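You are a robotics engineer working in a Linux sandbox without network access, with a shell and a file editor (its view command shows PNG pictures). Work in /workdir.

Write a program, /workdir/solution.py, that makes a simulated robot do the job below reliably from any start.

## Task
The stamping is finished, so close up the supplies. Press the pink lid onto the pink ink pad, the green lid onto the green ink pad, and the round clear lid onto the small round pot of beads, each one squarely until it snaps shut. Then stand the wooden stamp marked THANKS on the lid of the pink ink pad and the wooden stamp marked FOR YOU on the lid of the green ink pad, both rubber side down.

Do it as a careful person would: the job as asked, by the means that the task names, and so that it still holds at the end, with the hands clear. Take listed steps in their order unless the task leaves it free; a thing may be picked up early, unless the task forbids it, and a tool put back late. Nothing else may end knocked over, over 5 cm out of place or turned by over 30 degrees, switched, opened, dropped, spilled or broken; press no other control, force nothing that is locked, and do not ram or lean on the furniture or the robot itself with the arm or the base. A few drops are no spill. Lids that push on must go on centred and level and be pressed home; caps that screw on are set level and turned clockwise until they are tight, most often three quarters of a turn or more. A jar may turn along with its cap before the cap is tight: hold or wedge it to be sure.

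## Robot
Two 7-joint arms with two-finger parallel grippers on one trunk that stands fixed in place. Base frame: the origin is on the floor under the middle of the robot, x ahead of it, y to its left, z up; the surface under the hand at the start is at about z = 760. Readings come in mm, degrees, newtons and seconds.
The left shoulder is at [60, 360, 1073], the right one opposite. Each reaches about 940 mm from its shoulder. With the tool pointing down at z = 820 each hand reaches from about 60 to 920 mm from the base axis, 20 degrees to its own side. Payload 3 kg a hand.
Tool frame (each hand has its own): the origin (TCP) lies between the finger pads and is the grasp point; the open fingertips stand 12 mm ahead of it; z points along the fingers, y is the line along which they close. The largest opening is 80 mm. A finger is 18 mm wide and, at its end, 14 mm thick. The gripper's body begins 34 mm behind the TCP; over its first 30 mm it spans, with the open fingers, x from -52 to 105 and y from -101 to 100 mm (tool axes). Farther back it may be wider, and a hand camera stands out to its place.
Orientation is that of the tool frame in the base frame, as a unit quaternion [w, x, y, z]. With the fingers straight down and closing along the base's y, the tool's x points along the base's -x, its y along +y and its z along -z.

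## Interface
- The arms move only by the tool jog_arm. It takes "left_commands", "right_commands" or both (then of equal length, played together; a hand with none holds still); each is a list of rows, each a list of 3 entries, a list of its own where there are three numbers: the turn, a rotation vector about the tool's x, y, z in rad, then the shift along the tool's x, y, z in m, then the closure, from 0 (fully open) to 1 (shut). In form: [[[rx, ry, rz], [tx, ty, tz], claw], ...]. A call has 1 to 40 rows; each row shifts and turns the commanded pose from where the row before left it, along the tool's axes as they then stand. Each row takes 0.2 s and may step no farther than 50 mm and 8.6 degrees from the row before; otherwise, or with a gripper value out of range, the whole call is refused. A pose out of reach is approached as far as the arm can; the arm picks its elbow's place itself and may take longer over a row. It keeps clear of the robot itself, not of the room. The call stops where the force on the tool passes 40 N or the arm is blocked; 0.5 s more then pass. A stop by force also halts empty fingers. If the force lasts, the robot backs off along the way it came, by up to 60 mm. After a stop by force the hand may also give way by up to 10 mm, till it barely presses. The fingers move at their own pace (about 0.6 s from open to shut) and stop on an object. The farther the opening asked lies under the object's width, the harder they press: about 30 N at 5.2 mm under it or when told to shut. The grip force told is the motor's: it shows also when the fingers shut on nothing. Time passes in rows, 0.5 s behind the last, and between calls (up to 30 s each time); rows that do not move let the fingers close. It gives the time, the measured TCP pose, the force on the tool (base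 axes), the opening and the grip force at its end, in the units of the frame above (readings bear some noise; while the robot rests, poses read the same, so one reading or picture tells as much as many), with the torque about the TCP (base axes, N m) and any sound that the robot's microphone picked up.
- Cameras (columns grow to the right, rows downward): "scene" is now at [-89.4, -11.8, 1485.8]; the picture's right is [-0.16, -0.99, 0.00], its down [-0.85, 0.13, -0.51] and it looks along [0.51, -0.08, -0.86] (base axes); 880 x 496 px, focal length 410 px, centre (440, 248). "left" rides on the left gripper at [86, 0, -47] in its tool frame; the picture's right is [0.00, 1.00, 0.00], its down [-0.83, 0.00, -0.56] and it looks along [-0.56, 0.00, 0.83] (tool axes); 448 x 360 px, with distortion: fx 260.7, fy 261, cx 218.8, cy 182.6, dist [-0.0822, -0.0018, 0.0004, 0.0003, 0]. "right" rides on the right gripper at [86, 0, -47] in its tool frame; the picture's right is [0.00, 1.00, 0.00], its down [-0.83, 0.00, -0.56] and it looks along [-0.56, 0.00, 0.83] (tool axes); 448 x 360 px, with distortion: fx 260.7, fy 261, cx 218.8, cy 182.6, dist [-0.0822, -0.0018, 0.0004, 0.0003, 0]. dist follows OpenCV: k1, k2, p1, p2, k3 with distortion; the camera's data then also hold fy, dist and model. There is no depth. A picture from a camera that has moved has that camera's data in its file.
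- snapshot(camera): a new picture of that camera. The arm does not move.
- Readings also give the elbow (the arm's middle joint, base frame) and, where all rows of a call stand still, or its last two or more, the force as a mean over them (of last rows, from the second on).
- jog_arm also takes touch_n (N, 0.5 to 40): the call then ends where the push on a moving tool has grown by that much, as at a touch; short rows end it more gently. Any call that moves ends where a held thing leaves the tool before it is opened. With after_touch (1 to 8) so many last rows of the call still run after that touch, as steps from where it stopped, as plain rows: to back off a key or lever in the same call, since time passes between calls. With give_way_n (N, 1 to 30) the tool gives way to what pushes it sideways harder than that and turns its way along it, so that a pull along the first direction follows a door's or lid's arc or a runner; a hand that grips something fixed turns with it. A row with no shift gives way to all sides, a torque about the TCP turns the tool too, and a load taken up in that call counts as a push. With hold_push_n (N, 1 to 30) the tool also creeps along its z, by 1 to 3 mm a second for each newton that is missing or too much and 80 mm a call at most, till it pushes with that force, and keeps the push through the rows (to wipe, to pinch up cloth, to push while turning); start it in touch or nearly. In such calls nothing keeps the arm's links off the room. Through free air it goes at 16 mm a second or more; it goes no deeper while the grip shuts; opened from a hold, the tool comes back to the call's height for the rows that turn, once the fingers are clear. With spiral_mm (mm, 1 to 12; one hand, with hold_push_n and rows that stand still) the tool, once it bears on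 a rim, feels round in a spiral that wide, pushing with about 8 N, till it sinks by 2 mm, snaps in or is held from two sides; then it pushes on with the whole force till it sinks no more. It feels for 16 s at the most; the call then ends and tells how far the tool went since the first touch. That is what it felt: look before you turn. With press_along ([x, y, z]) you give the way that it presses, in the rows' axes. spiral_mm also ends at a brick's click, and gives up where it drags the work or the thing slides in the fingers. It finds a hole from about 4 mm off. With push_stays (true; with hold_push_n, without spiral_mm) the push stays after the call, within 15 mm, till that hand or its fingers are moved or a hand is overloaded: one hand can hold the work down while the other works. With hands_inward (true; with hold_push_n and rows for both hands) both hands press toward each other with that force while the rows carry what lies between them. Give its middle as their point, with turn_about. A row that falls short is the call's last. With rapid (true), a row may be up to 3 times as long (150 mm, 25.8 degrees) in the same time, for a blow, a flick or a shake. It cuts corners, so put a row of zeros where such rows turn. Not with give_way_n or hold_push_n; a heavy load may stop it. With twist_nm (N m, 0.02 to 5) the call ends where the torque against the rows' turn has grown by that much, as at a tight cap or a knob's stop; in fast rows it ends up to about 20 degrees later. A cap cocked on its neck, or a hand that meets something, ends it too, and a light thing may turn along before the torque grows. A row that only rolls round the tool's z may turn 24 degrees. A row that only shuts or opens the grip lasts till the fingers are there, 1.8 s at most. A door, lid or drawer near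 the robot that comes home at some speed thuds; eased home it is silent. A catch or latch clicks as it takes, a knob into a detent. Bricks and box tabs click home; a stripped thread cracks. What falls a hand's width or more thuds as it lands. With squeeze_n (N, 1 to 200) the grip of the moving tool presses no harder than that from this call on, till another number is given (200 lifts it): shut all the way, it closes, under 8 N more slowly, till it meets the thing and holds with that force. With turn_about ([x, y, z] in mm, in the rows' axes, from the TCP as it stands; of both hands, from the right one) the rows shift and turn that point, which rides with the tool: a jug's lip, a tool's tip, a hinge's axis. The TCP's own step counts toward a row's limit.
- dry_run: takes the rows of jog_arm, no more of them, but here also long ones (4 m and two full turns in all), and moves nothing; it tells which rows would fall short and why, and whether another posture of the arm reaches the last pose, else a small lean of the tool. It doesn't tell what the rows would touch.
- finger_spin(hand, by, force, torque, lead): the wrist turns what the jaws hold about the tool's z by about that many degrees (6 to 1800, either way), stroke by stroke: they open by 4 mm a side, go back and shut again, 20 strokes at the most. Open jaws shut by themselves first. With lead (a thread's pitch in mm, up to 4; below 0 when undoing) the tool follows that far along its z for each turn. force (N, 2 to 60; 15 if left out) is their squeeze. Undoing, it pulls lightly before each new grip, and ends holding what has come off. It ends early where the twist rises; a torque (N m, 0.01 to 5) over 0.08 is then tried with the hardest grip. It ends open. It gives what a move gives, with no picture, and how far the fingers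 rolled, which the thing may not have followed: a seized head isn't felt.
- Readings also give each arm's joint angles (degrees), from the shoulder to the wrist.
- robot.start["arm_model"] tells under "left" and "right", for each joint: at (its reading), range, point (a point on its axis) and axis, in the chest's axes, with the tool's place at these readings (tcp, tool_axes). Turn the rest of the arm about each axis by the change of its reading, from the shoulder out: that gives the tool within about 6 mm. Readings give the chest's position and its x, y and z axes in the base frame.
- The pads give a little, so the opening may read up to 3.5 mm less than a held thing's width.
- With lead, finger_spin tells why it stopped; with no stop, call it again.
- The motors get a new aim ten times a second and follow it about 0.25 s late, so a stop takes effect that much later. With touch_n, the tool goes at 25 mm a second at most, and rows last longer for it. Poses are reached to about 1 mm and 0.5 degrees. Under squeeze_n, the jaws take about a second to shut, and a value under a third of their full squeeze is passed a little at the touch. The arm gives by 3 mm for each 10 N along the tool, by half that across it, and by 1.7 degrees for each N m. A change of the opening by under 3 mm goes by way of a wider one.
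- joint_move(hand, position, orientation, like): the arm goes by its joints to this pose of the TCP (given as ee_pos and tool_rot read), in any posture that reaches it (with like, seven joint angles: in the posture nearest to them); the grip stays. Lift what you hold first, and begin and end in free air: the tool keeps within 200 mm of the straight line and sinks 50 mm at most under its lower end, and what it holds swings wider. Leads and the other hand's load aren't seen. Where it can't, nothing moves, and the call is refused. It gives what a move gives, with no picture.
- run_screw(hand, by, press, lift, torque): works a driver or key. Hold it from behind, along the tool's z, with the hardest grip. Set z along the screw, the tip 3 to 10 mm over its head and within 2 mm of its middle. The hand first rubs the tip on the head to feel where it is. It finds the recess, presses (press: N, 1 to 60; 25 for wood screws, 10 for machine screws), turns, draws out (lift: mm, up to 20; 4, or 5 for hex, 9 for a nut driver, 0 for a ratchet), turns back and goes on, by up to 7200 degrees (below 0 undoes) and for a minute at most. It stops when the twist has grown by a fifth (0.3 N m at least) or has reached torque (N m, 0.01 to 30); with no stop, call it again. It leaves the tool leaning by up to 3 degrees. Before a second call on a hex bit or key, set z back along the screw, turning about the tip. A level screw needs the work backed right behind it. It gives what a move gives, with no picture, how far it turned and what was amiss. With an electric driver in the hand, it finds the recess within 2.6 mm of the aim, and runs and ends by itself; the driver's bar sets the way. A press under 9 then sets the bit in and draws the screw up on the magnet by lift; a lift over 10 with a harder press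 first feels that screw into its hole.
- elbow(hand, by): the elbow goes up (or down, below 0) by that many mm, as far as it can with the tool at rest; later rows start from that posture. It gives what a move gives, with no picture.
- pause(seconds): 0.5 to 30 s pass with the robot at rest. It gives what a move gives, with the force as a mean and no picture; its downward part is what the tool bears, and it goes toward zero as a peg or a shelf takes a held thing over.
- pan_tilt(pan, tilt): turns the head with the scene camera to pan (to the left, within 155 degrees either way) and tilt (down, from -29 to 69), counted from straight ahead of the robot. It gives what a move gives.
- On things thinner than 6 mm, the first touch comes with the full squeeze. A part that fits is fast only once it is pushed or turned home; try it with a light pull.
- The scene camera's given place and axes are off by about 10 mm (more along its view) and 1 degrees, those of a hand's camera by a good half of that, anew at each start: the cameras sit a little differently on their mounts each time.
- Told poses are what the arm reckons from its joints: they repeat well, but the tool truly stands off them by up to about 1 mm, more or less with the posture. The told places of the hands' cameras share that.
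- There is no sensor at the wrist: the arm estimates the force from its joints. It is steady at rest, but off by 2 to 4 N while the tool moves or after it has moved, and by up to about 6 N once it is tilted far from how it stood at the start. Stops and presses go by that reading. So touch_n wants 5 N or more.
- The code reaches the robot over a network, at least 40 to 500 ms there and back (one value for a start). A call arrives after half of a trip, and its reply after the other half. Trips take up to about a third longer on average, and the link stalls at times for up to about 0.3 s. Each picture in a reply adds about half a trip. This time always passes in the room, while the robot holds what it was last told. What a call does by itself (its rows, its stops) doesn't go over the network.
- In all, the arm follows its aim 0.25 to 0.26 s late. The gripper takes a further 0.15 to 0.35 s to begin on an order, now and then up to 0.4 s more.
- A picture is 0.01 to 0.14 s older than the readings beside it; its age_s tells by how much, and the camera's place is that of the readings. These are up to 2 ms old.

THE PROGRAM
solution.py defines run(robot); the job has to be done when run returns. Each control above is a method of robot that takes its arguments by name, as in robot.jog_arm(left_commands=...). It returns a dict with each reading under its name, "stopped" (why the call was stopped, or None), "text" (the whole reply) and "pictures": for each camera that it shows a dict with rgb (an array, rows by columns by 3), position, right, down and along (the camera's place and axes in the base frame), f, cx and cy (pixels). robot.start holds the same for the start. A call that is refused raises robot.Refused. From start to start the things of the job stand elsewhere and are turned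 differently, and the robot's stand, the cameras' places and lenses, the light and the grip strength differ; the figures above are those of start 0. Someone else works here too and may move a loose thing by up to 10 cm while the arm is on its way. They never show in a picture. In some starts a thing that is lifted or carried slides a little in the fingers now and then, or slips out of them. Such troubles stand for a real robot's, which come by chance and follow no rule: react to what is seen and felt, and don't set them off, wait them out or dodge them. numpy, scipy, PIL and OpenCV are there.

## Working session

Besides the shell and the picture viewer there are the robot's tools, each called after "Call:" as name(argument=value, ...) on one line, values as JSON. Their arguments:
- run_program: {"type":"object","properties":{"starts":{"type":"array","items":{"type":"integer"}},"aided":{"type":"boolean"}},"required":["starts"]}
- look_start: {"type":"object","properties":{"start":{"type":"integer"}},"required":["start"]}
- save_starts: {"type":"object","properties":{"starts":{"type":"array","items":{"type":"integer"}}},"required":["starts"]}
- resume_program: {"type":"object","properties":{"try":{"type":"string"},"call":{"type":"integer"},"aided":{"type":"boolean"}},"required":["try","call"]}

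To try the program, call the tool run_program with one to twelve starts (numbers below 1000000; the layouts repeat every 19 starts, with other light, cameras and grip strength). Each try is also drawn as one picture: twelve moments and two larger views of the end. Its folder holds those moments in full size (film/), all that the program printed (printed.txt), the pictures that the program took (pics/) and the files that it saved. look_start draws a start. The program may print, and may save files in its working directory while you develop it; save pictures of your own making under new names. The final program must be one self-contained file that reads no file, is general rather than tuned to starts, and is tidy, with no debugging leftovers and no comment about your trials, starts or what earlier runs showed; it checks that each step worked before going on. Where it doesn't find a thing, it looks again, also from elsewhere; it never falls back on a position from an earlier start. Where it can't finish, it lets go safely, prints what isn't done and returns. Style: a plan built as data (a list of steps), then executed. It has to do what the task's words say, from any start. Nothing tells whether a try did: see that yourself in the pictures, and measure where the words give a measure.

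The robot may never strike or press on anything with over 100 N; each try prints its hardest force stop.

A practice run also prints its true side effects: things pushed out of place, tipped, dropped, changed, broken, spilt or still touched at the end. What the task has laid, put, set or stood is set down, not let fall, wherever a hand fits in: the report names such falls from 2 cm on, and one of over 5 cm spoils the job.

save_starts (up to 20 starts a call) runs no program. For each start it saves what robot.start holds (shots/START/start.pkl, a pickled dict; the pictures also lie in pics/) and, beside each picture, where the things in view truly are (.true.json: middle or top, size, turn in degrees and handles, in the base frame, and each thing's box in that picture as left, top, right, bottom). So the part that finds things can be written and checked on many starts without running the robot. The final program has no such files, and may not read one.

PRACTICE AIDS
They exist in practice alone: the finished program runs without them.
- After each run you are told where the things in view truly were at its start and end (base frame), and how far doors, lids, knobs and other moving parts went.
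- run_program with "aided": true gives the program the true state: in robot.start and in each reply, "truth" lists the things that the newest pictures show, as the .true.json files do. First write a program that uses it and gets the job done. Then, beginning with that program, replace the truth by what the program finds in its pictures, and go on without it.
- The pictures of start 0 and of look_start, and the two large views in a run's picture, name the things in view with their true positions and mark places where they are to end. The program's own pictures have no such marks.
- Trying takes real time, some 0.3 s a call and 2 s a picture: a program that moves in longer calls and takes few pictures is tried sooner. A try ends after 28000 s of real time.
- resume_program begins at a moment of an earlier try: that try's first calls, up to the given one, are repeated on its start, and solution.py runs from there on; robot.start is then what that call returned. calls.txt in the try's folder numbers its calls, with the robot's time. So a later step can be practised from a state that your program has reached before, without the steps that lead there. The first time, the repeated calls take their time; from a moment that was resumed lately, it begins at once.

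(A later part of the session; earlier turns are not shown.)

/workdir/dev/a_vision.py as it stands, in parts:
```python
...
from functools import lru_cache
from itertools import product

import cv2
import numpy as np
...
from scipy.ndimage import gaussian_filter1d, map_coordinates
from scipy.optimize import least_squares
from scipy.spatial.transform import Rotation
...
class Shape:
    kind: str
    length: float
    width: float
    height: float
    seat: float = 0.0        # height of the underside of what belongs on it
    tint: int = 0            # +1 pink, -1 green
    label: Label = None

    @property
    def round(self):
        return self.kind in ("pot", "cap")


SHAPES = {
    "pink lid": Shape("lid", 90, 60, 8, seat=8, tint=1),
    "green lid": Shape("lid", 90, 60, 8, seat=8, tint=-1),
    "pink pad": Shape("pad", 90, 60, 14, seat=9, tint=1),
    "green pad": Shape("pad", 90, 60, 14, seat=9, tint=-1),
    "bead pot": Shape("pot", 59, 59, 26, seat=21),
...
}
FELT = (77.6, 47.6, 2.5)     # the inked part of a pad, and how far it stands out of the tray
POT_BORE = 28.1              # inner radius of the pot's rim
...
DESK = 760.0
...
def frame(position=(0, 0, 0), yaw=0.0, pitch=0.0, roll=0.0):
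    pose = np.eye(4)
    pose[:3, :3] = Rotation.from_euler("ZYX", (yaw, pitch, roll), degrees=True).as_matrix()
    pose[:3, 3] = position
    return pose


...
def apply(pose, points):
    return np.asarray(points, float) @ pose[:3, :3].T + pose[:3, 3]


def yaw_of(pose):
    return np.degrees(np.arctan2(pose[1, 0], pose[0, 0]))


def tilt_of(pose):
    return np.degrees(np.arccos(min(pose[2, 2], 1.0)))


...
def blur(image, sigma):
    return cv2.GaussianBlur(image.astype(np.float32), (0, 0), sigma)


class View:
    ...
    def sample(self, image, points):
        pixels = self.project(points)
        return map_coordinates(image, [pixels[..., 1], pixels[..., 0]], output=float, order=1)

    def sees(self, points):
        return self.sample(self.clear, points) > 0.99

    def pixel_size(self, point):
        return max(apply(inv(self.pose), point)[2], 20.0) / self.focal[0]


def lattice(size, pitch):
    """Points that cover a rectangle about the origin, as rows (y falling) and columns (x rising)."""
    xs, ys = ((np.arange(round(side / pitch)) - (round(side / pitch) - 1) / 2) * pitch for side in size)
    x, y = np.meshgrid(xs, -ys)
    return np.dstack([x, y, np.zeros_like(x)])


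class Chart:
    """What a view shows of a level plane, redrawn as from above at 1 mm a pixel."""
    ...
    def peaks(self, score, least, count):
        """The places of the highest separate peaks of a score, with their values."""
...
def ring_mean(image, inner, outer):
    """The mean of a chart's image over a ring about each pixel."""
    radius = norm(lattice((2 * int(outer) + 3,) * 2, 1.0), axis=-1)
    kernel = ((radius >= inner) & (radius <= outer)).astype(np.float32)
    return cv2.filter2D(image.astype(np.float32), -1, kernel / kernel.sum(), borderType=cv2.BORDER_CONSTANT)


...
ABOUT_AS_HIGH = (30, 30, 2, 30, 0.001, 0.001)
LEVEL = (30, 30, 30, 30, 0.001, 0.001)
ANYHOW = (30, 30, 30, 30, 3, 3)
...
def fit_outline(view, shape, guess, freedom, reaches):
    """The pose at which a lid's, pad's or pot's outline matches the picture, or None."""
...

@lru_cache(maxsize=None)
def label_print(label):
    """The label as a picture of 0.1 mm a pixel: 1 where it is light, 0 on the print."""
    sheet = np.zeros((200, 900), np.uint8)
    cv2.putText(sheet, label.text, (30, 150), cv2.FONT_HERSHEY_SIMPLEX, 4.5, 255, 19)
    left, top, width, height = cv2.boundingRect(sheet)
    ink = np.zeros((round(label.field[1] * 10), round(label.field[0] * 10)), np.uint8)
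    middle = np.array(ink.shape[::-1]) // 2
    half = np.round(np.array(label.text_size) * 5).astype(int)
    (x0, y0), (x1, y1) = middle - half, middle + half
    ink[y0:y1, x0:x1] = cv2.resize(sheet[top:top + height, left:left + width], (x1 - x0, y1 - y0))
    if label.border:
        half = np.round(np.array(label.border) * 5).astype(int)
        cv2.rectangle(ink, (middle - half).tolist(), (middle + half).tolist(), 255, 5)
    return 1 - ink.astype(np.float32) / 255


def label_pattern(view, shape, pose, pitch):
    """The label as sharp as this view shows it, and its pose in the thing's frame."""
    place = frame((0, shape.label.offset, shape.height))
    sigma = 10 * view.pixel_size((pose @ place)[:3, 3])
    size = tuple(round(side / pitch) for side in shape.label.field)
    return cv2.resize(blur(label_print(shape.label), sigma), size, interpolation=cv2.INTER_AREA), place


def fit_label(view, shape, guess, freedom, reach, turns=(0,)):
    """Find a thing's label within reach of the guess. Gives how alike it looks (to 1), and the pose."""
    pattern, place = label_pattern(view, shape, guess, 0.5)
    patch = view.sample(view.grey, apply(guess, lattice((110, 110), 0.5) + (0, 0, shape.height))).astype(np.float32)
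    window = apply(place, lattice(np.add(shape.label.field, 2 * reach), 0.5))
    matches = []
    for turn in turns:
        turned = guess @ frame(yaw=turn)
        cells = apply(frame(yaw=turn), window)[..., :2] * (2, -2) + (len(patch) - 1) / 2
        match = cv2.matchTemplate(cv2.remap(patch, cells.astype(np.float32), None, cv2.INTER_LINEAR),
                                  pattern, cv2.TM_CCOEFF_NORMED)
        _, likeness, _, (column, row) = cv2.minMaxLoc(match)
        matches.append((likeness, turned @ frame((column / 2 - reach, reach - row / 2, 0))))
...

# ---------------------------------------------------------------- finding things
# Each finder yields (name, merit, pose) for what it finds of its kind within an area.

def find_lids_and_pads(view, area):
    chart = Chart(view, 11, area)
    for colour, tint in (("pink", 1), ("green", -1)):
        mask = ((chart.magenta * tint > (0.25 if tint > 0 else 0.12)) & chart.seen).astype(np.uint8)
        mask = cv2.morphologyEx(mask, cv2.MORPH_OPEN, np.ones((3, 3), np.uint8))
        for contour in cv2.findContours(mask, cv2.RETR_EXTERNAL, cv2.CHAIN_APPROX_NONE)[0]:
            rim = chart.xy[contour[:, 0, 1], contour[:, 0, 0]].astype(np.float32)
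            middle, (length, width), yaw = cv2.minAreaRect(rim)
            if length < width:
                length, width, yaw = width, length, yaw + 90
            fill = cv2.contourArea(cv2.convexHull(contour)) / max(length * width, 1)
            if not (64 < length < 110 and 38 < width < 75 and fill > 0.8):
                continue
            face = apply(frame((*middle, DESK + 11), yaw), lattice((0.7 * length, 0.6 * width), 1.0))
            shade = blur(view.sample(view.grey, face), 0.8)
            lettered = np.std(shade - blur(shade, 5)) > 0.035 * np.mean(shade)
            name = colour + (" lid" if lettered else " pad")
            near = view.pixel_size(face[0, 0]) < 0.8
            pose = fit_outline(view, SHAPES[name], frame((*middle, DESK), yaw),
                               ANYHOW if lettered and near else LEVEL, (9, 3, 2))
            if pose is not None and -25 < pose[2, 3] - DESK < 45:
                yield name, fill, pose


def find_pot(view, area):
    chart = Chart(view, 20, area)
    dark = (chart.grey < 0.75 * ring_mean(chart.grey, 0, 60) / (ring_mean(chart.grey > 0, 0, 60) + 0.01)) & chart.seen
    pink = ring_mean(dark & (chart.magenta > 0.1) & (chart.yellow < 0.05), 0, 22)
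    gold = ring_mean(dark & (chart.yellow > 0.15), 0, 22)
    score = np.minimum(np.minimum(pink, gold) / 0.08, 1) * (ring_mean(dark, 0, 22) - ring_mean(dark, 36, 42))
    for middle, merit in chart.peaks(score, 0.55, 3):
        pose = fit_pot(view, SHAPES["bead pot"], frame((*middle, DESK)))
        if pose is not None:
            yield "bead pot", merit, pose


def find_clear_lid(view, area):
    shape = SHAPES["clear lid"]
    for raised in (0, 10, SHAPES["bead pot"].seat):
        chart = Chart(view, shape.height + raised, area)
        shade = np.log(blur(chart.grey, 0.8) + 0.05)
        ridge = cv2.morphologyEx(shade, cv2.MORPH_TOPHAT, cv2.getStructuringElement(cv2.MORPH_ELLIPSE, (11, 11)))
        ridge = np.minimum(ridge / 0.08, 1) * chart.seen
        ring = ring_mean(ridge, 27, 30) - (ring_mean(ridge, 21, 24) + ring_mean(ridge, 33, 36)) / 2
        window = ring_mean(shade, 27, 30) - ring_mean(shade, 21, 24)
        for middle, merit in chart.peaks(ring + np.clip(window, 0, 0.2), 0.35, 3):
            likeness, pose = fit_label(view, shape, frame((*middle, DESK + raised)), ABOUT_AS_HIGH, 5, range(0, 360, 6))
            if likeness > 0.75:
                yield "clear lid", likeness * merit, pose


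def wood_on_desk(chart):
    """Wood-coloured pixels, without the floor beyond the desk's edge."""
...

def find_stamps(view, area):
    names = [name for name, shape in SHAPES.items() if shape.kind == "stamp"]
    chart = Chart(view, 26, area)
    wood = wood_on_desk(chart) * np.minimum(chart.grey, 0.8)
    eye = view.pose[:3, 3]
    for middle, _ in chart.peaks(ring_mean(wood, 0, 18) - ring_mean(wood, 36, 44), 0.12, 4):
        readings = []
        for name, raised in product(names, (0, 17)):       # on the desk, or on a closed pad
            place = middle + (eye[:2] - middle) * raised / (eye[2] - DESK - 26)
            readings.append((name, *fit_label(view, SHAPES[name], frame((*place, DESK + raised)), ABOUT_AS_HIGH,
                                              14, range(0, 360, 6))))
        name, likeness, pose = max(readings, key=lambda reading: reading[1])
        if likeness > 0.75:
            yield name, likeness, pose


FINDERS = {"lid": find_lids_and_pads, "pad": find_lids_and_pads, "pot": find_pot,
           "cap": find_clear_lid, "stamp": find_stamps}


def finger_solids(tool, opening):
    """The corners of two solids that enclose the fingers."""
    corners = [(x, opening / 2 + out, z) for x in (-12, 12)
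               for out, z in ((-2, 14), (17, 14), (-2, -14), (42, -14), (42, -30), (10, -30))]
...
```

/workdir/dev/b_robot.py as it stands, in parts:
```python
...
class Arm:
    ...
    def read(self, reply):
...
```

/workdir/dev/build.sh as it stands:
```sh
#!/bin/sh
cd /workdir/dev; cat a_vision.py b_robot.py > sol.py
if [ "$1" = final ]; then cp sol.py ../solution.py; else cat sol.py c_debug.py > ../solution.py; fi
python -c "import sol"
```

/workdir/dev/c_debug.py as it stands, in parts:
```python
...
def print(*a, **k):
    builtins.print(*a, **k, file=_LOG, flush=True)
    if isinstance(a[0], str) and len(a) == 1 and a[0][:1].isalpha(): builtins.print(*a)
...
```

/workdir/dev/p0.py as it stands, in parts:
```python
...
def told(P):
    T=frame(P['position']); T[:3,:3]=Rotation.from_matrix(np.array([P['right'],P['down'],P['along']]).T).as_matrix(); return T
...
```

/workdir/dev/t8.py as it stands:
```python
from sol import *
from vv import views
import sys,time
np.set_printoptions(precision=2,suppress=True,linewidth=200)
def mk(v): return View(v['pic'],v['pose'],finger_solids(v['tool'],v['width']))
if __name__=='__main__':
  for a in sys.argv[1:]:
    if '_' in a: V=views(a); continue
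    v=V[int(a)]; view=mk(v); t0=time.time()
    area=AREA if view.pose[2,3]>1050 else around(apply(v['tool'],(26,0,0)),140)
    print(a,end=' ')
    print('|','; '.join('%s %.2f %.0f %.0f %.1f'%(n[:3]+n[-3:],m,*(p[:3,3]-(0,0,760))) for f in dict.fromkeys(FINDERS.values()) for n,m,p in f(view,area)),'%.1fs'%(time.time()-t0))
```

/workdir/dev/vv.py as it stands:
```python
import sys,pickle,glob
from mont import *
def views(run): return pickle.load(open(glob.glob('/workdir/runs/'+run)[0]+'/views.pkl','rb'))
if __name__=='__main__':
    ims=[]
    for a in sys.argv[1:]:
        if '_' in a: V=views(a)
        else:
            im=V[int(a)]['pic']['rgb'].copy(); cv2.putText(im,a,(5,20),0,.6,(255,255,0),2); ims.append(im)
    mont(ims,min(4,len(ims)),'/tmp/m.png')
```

```bash
cd /workdir/dev; cp a_vision.py a_vision_v1.py; cp b_robot.py b_robot_v1.py; grep -h "confirm clear\|confirm bead" ../runs/007_*/log.txt | sed 's/ v[0-9]* confirm//; s/760. *\]//; s/t0.0 TRUE//' | paste - - | tr -s ' '; python - <<'E'
s=open('a_vision.py').read()
s=s.replace('''FELT = (''','''FALLEN = {                   # a stamp whose label doesn't show; the rubber faces along x, or up
    "on its side": Shape("fallen", 26, 50, 28, rubber=(1, 0, 0)),
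    "on its end": Shape("fallen", 26, 28, 50, rubber=(1, 0, 0)),
    "on its back": Shape("fallen", 28, 50, 26, rubber=(0, 0, 1)),
}
FELT = (''')
s=s.replace('''    label: Label = None
''','''    label: Label = None
    rubber: tuple = (0, 0, -1)       # which way a stamp's rubber faces
''')
s=s.replace('''# ---------------------------------------------------------------- finding things''','''@lru_cache(maxsize=None)
def stamp_surface(shape):
    """Points all over a stamp, their normals, and which of them are on the rubber."""
    size = np.array([shape.length, shape.width, shape.height])
    points, normals = [], []
    for axis, side in product(range(3), (-1, 1)):
        face = lattice(np.roll(size, 2 - axis)[:2], 2.0).reshape(-1, 3) + (0, 0, side * size[axis] / 2)
        points.append(np.roll(face, axis - 2, axis=1))
        normals.append(np.tile(side * np.eye(3)[axis], (len(face), 1)))
    points = np.concatenate(points)
    return points + (0, 0, shape.height / 2), np.concatenate(normals), points @ shape.rubber > 9


def fit_block(view, shape, guess, turns=(0,)):
    """Lay a stamp's wood and rubber over their colours. Gives the pixels explained, their share, and the pose."""
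    magenta, yellow = (blur(image / (view.grey + 0.05), 1) for image in (view.magenta, view.yellow))
    red = np.clip(np.minimum(magenta - 0.16, yellow + 0.08) / 0.08, -1, 1)
    wood = np.clip(np.minimum(0.16 - magenta, yellow - 0.14) / 0.08, -1, 1)
    wood[magenta < -0.2] = -1
    points, normals, on_rubber = stamp_surface(shape)

    def cover(change):
        pose = guess @ frame((*change[:2], 0), change[2])
        rays = apply(inv(pose), view.pose[:3, 3]) - points
        pixels = 4 * view.focal[0] ** 2 * np.maximum((rays * normals).sum(1), 0) / norm(rays, axis=1) ** 3
        agreement = sum(view.sample(image, apply(pose, points[part])) @ pixels[part]
                        for image, part in ((red, on_rubber & (pixels > 0)), (wood, ~on_rubber & (pixels > 0))))
        return agreement, pixels.sum()

    starts = sorted(product((-5, 0, 5), (-5, 0, 5), turns), key=lambda start: -cover(start)[0])[:3]
    fits = [minimize(lambda c: -cover(c)[0], start, method="Nelder-Mead", tol=0.3,
                     options={"initial_simplex": start + np.eye(4, 3) * (4, 4, 12)}) for start in starts]
    best = min(fits, key=lambda fit: fit.fun)
    return -best.fun, -best.fun / cover(best.x)[1], guess @ frame((*best.x[:2], 0), best.x[2])


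# ---------------------------------------------------------------- finding things''')
s=s.replace("import least_squares","import least_squares, minimize")

old=s[s.index("def find_lids_and_pads("):s.index("def find_pot(")]
new='''def readings_of_patch(view, chart, contour, tint):
    """What a coloured patch may be: (kind, middle, yaw), by its outline and by any lettering in it."""
    middle, (length, width), yaw = cv2.minAreaRect(chart.xy[contour[:, 0, 1], contour[:, 0, 0]].astype(np.float32))
    if length < width:
        length, width, yaw = width, length, yaw + 90
    if not (64 < length < 200 and 38 < width < 150):
        return
    inside = cv2.drawContours(np.zeros(chart.grey.shape, np.uint8), [contour], 0, 1, -1)
    if length < 110 and width < 75 and cv2.contourArea(cv2.convexHull(contour)) > 0.8 * length * width:
        face = apply(frame((*middle, DESK + 11), yaw), lattice((0.7 * length, 0.6 * width), 1.0))
        shade = blur(view.sample(view.grey, face), 0.8)
        if view.sees(face).all():
            yield "lid" if np.std(shade - blur(shade, 5)) > 0.035 * np.mean(shade) else "pad", middle, yaw
    inside = cv2.erode(inside, np.ones((13, 13), np.uint8)) > 0
    if inside.sum() > 3000:
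        letters = chart.xy[inside & (blur(chart.grey, 0.8) > 1.2 * np.percentile(chart.grey[inside], 65))]
        if len(letters) > 60:
            along = np.linalg.eigh(np.cov(letters.T))[1][:, 1]
            yield "lid", letters.mean(0), np.degrees(np.arctan2(along[1], along[0]))


def find_lids_and_pads(view, area):
    chart = Chart(view, 11, area)
    for colour, tint in (("pink", 1), ("green", -1)):
        mask = ((chart.magenta * tint > (0.25 if tint > 0 else 0.12)) & chart.seen).astype(np.uint8)
        mask = cv2.morphologyEx(mask, cv2.MORPH_OPEN, np.ones((3, 3), np.uint8))
        for contour in cv2.findContours(mask, cv2.RETR_EXTERNAL, cv2.CHAIN_APPROX_NONE)[0]:
            for kind, middle, yaw in readings_of_patch(view, chart, contour, tint):
                guess = frame((*middle, DESK), yaw)
                freedom = ANYHOW if kind == "lid" and view.is_near(guess) else LEVEL
                pose = fit_outline(view, SHAPES[f"{colour} {kind}"], guess, freedom, (12, 6, 3, 2))
                if pose is not None and -25 < pose[2, 3] - DESK < 45:
                    yield f"{colour} {kind}", 1 / view.pixel_size(pose[:3, 3]), pose
                    break


'''.replace("contour, tint)","contour)")
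s=s.replace(old,new)
s=s.replace('''/ self.focal[0]

''','''/ self.focal[0]

    def is_near(self, pose):
        """Whether a thing shows large enough for its tilt to be told."""
        return self.pixel_size(pose[:3, 3]) < 0.8

''',1)
old=s[s.index("def find_stamps("):s.index("FINDERS =")]
new='''def find_stamps(view, area):
    names = [name for name, shape in SHAPES.items() if shape.kind == "stamp"]
    chart = Chart(view, 20, area)
    wood = wood_on_desk(chart) * np.minimum(chart.grey + 0.3, 0.8)
    eye = view.pose[:3, 3]
    for middle, _ in chart.peaks(ring_mean(wood, 0, 18) - ring_mean(wood, 36, 44), 0.2, 4):
        guesses = [frame((*middle + (eye[:2] - middle) * raised / (eye[2] - DESK - 20), DESK + raised))
                   for raised in (0, 17)]       # on the desk, or on a closed pad
        likeness, pose, name = max(((*find_label(view, SHAPES[name], guess, 14), name)
                                    for name, guess in product(names, guesses)), key=itemgetter(0))
        if likeness > 0.75:
            yield name, likeness, pose
            continue
        postures = {**FALLEN, "upright": SHAPES[name]}
        _, share, pose, posture = max(((*fit_block(view, shape, guess, range(0, 360, 30)), posture)
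                                       for (posture, shape), guess in product(postures.items(), guesses)),
                                      key=itemgetter(0))
        print('(%.2f %s %.2f)' % (likeness, posture, share), end='')
        if posture in FALLEN and share > 0.5:
            yield posture, share, pose


'''
s=s.replace(old,new)
s=s.replace('''@lru_cache(maxsize=None)
def stamp_surface''','''def find_label(view, shape, guess, reach):
    """Like fit_label, for a thing that may be turned any way, and may lean."""
    likeness, pose = fit_label(view, shape, guess, ABOUT_AS_HIGH, reach, range(0, 360, 6))
    if likeness > 0.45 and view.is_near(guess):
        leaning = fit_label(view, shape, pose, ANYHOW, 1)
        if leaning[0] > likeness + 0.04 and tilt_of(leaning[1]) < 40 and -5 < leaning[1][2, 3] - DESK < 35:
            return leaning
    return likeness, pose


@lru_cache(maxsize=None)
def stamp_surface''')
s=s.replace("fit_label(view, shape, frame((*middle, DESK + raised)), ABOUT_AS_HIGH, 5, range(0, 360, 6))","find_label(view, shape, frame((*middle, DESK + raised)), 5)")
s=s.replace("from itertools import product\n","from itertools import product\nfrom operator import itemgetter\n")
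open('a_vision.py','w').write(s)
s=open('t8.py').read()
s=s.replace("%.0f %.0f %.1f'%(n[:3]+n[-3:],m,*(p[:3,3]-(0,0,760)))","%.0f %.0f %.1f y%.0f t%.0f'%(n[:3]+n[-3:],m,*(p[:3,3]-(0,0,760)),yaw_of(p),tilt_of(p))")
open('t8.py','w').write(s)
E
./build.sh; python t8.py 007_start3 39 40 41 223 224 007_start6 46 007_start13 44 45 46 007_start7 27 29 30 31 32 007_start8 21 22 23 113 114 115 007_start2 2 3 4 5 6
```

```text
 clear lid [480.4 200. y-90.2 [477.0, 200.0, 763.0] -90.0	 bead pot [567.8 277. y0.0 [568.0, 277.0, 773.0] 141.0
 clear lid [480.8 199.1 y-90.1 [477.0, 200.0, 763.0] -90.0	 bead pot [614.2 359.4 y0.1 [614.0, 360.0, 773.0] 109.0
 clear lid [480.5 200. y-89.9 [477.0, 200.0, 763.0] -90.0	 bead pot [611. 112.1 y0.3 [611.0, 112.0, 773.0] 56.0
 clear lid [530.5 199.3 y-90.1 [527.0, 200.0, 763.0] -90.0	 bead pot [514.4 402.4 y0.1 [514.0, 403.0, 773.0] -84.0
 clear lid [531. 149.7 y-90.0 [527.0, 150.0, 763.0] -90.0	 bead pot [673.2 159.5 y-1.4 [673.0, 160.0, 773.0] -47.0
 clear lid [480.5 250. y-89.8 [477.0, 250.0, 763.0] -90.0	 bead pot [556.7 415.8 y-0.1 [557.0, 416.0, 773.0] -35.0
 clear lid [430.4 249.9 y-89.8 [427.0, 250.0, 763.0] -90.0	 bead pot [571.7 325.2 y0.1 [572.0, 326.0, 773.0] 122.0
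 clear lid [431.2 249.4 y-89.9 [427.0, 250.0, 763.0] -90.0	 bead pot [580.6 272.4 y-0.1 [580.0, 273.0, 773.0] 15.0
 clear lid [430.4 199.8 y-89.9 [427.0, 200.0, 763.0] -90.0	 bead pot [527.4 418.7 y0.2 [527.0, 419.0, 773.0] -139.0
 clear lid [480.6 199.8 y-89.8 [477.0, 200.0, 763.0] -90.0	 bead pot [551.4 354.6 y-0.2 [551.0, 355.0, 773.0] -66.0
 clear lid [430.4 249.2 y-89.8 [427.0, 250.0, 763.0] -90.0	 bead pot [560.2 454.2 y-0.0 [560.0, 455.0, 773.0] -36.0
 clear lid [481.3 149.8 y-90.1 [477.0, 150.0, 763.0] -90.0	 bead pot [586.7 170.8 y-0.1 [586.0, 171.0, 773.0] -109.0
39 (0.37 on its side 0.76)(0.33 on its side 0.50)(0.38 on its side 0.76)(0.43 on its side 0.00)| on ide 0.76 622 -154 0.0 y-171 t0; on ide 0.50 378 -43 0.0 y155 t0; on ide 0.76 622 -154 0.0 y-171 t0 5.3s
40 (0.30 on its side 0.39)|  1.6s
41 (0.47 upright 0.71)(0.44 on its side 0.59)(0.41 upright 0.75)| grelid 0.72 449 -191 7.3 y107 t0; FORamp 0.92 567 -293 -0.1 y-167 t0; on ide 0.59 622 -156 0.0 y-170 t0 6.2s
223 (0.54 on its side 0.66)(0.35 on its end 0.46)(0.40 on its end 0.46)(0.50 on its side 0.66)| grelid 1.50 449 -190 9.3 y108 t0; on ide 0.66 621 -155 0.0 y-171 t0; on ide 0.66 621 -155 0.0 y-171 t0 6.1s
224 (0.26 on its side 0.00)(0.33 on its side 0.59)(0.31 on its side 0.00)(0.33 on its side 0.59)| on ide 0.59 556 -288 0.0 y119 t0; on ide 0.59 556 -288 0.0 y120 t0 4.9s
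46 (0.41 on its side 0.60)(0.30 on its back 0.00)(0.36 on its end -0.90)| grelid 0.71 534 -81 7.9 y2 t0; FORamp 0.89 480 -226 4.6 y136 t0; on ide 0.60 467 -361 0.0 y26 t0 6.2s
44 (0.36 on its side 0.64)(0.34 on its side 0.64)| on ide 0.64 626 67 0.0 y-70 t0; on ide 0.64 626 67 0.0 y-70 t0 2.8s
45 (0.37 on its side 0.68)(0.46 on its side 0.68)| on ide 0.68 626 66 0.0 y-71 t0; on ide 0.68 626 66 0.0 y-71 t0 2.8s
46 (0.52 on its side 0.51)(0.47 on its side 0.51)| pinlid 0.72 664 288 8.2 y79 t0; clelid 0.58 512 406 14.6 y0 t0; clelid 0.83 513 401 19.8 y0 t0; clelid 0.97 514 397 24.4 y-0 t0; on ide 0.51 626 65 0.0 y-71 t0; on ide 0.51 626 65 0.0 y-71 t0 4.2s
27 (0.32 upright 0.71)(0.32 on its side 0.76)(0.44 on its side 0.76)(0.42 on its side 0.00)| grelid 1.59 576 -74 -12.5 y59 t17; grelid 1.69 548 -69 8.1 y72 t14; on ide 0.76 413 23 17.0 y174 t0; on ide 0.76 413 22 17.0 y175 t0 6.4s
29 (0.34 on its side 0.00)(0.26 on its side 0.00)(0.40 on its side 0.00)(0.39 on its side 0.00)| grelid 2.33 548 -69 8.1 y72 t14 4.9s
30 (0.29 upright 0.52)(0.33 on its side 0.58)(0.38 on its side 0.58)(0.38 on its side 0.00)| grelid 1.66 536 -69 8.6 y103 t14; on ide 0.58 401 -8 17.0 y167 t0; on ide 0.58 402 -9 17.0 y168 t0 5.8s
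31 (0.26 on its side 0.00)(0.25 on its side 0.00)(0.40 on its side 0.00)(0.32 on its side 0.00)| grelid 1.76 536 -69 8.6 y103 t13 5.5s
32 (0.35 on its end -0.81)(0.32 on its end -0.81)(0.49 on its end -0.85)| pinlid 0.72 623 79 9.6 y126 t0; grelid 0.71 535 -70 2.0 y103 t0; clelid 0.96 482 194 6.5 y-90 t0; clelid 0.98 483 191 10.8 y-90 t0; clelid 0.94 484 187 16.0 y-90 t0; THAamp 0.88 551 -279 -2.3 y99 t0 6.1s
21 (0.45 on its back 0.24)(0.46 on its side 0.00)| pinlid 1.76 514 77 9.7 y62 t11 3.3s
22 | pinlid 2.01 513 77 23.9 y62 t21 0.3s
23 (0.37 on its side 0.80)(0.40 on its end -0.89)(0.59 on its side 0.00)| pinlid 0.72 512 79 4.3 y62 t0; grelid 0.71 429 -59 0.4 y90 t0; clelid 0.90 431 247 7.5 y-89 t0; clelid 0.95 432 245 11.9 y-89 t0; clelid 0.92 434 242 17.6 y-89 t0; FORamp 0.87 539 -160 -3.5 y-164 t0; on ide 0.80 315 -60 17.0 y-130 t0 6.1s
113 (0.32 on its back 0.07)(0.37 on its side 0.00)(0.38 upright 0.34)| grelid 1.64 422 -233 9.7 y103 t6; FORamp 0.89 540 -158 -0.1 y-164 t0 5.2s
114 (0.00 upright 0.60)(0.29 upright 0.60)(0.33 on its end 0.06)(0.38 upright 0.19)| grelid 1.71 422 -233 9.5 y103 t6 5.6s
115 (0.36 on its end -0.81)(0.00 upright 0.51)(0.47 on its end -0.80)(0.00 upright 0.22)| pinlid 0.68 519 98 -11.3 y61 t0; grelid 0.72 423 -233 6.2 y103 t0 6.4s
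2 (0.27 on its side 0.00)(0.27 on its side 0.00)| pinlid 1.63 532 7 -5.7 y89 t1 2.1s
3 | pinlid 1.16 523 6 -7.4 y89 t0 0.4s
4 (0.55 on its side 0.19)(0.56 on its side 0.00)(0.56 on its side 0.30)| pinlid 1.77 521 1 -5.2 y89 t1 5.3s
5 (0.39 on its side -0.45)| pinlid 1.19 522 -6 -5.1 y89 t0; pinpad 1.01 627 35 -7.9 y160 t0; beapot 0.89 662 151 0.0 y-0 t0 2.0s
6 | pinlid 1.65 530 -8 -5.8 y89 t1; pinpad 1.17 635 33 -7.6 y160 t0; clelid 0.34 532 141 -7.2 y-91 t0; clelid 0.45 532 140 -6.2 y-91 t0 0.8s
```

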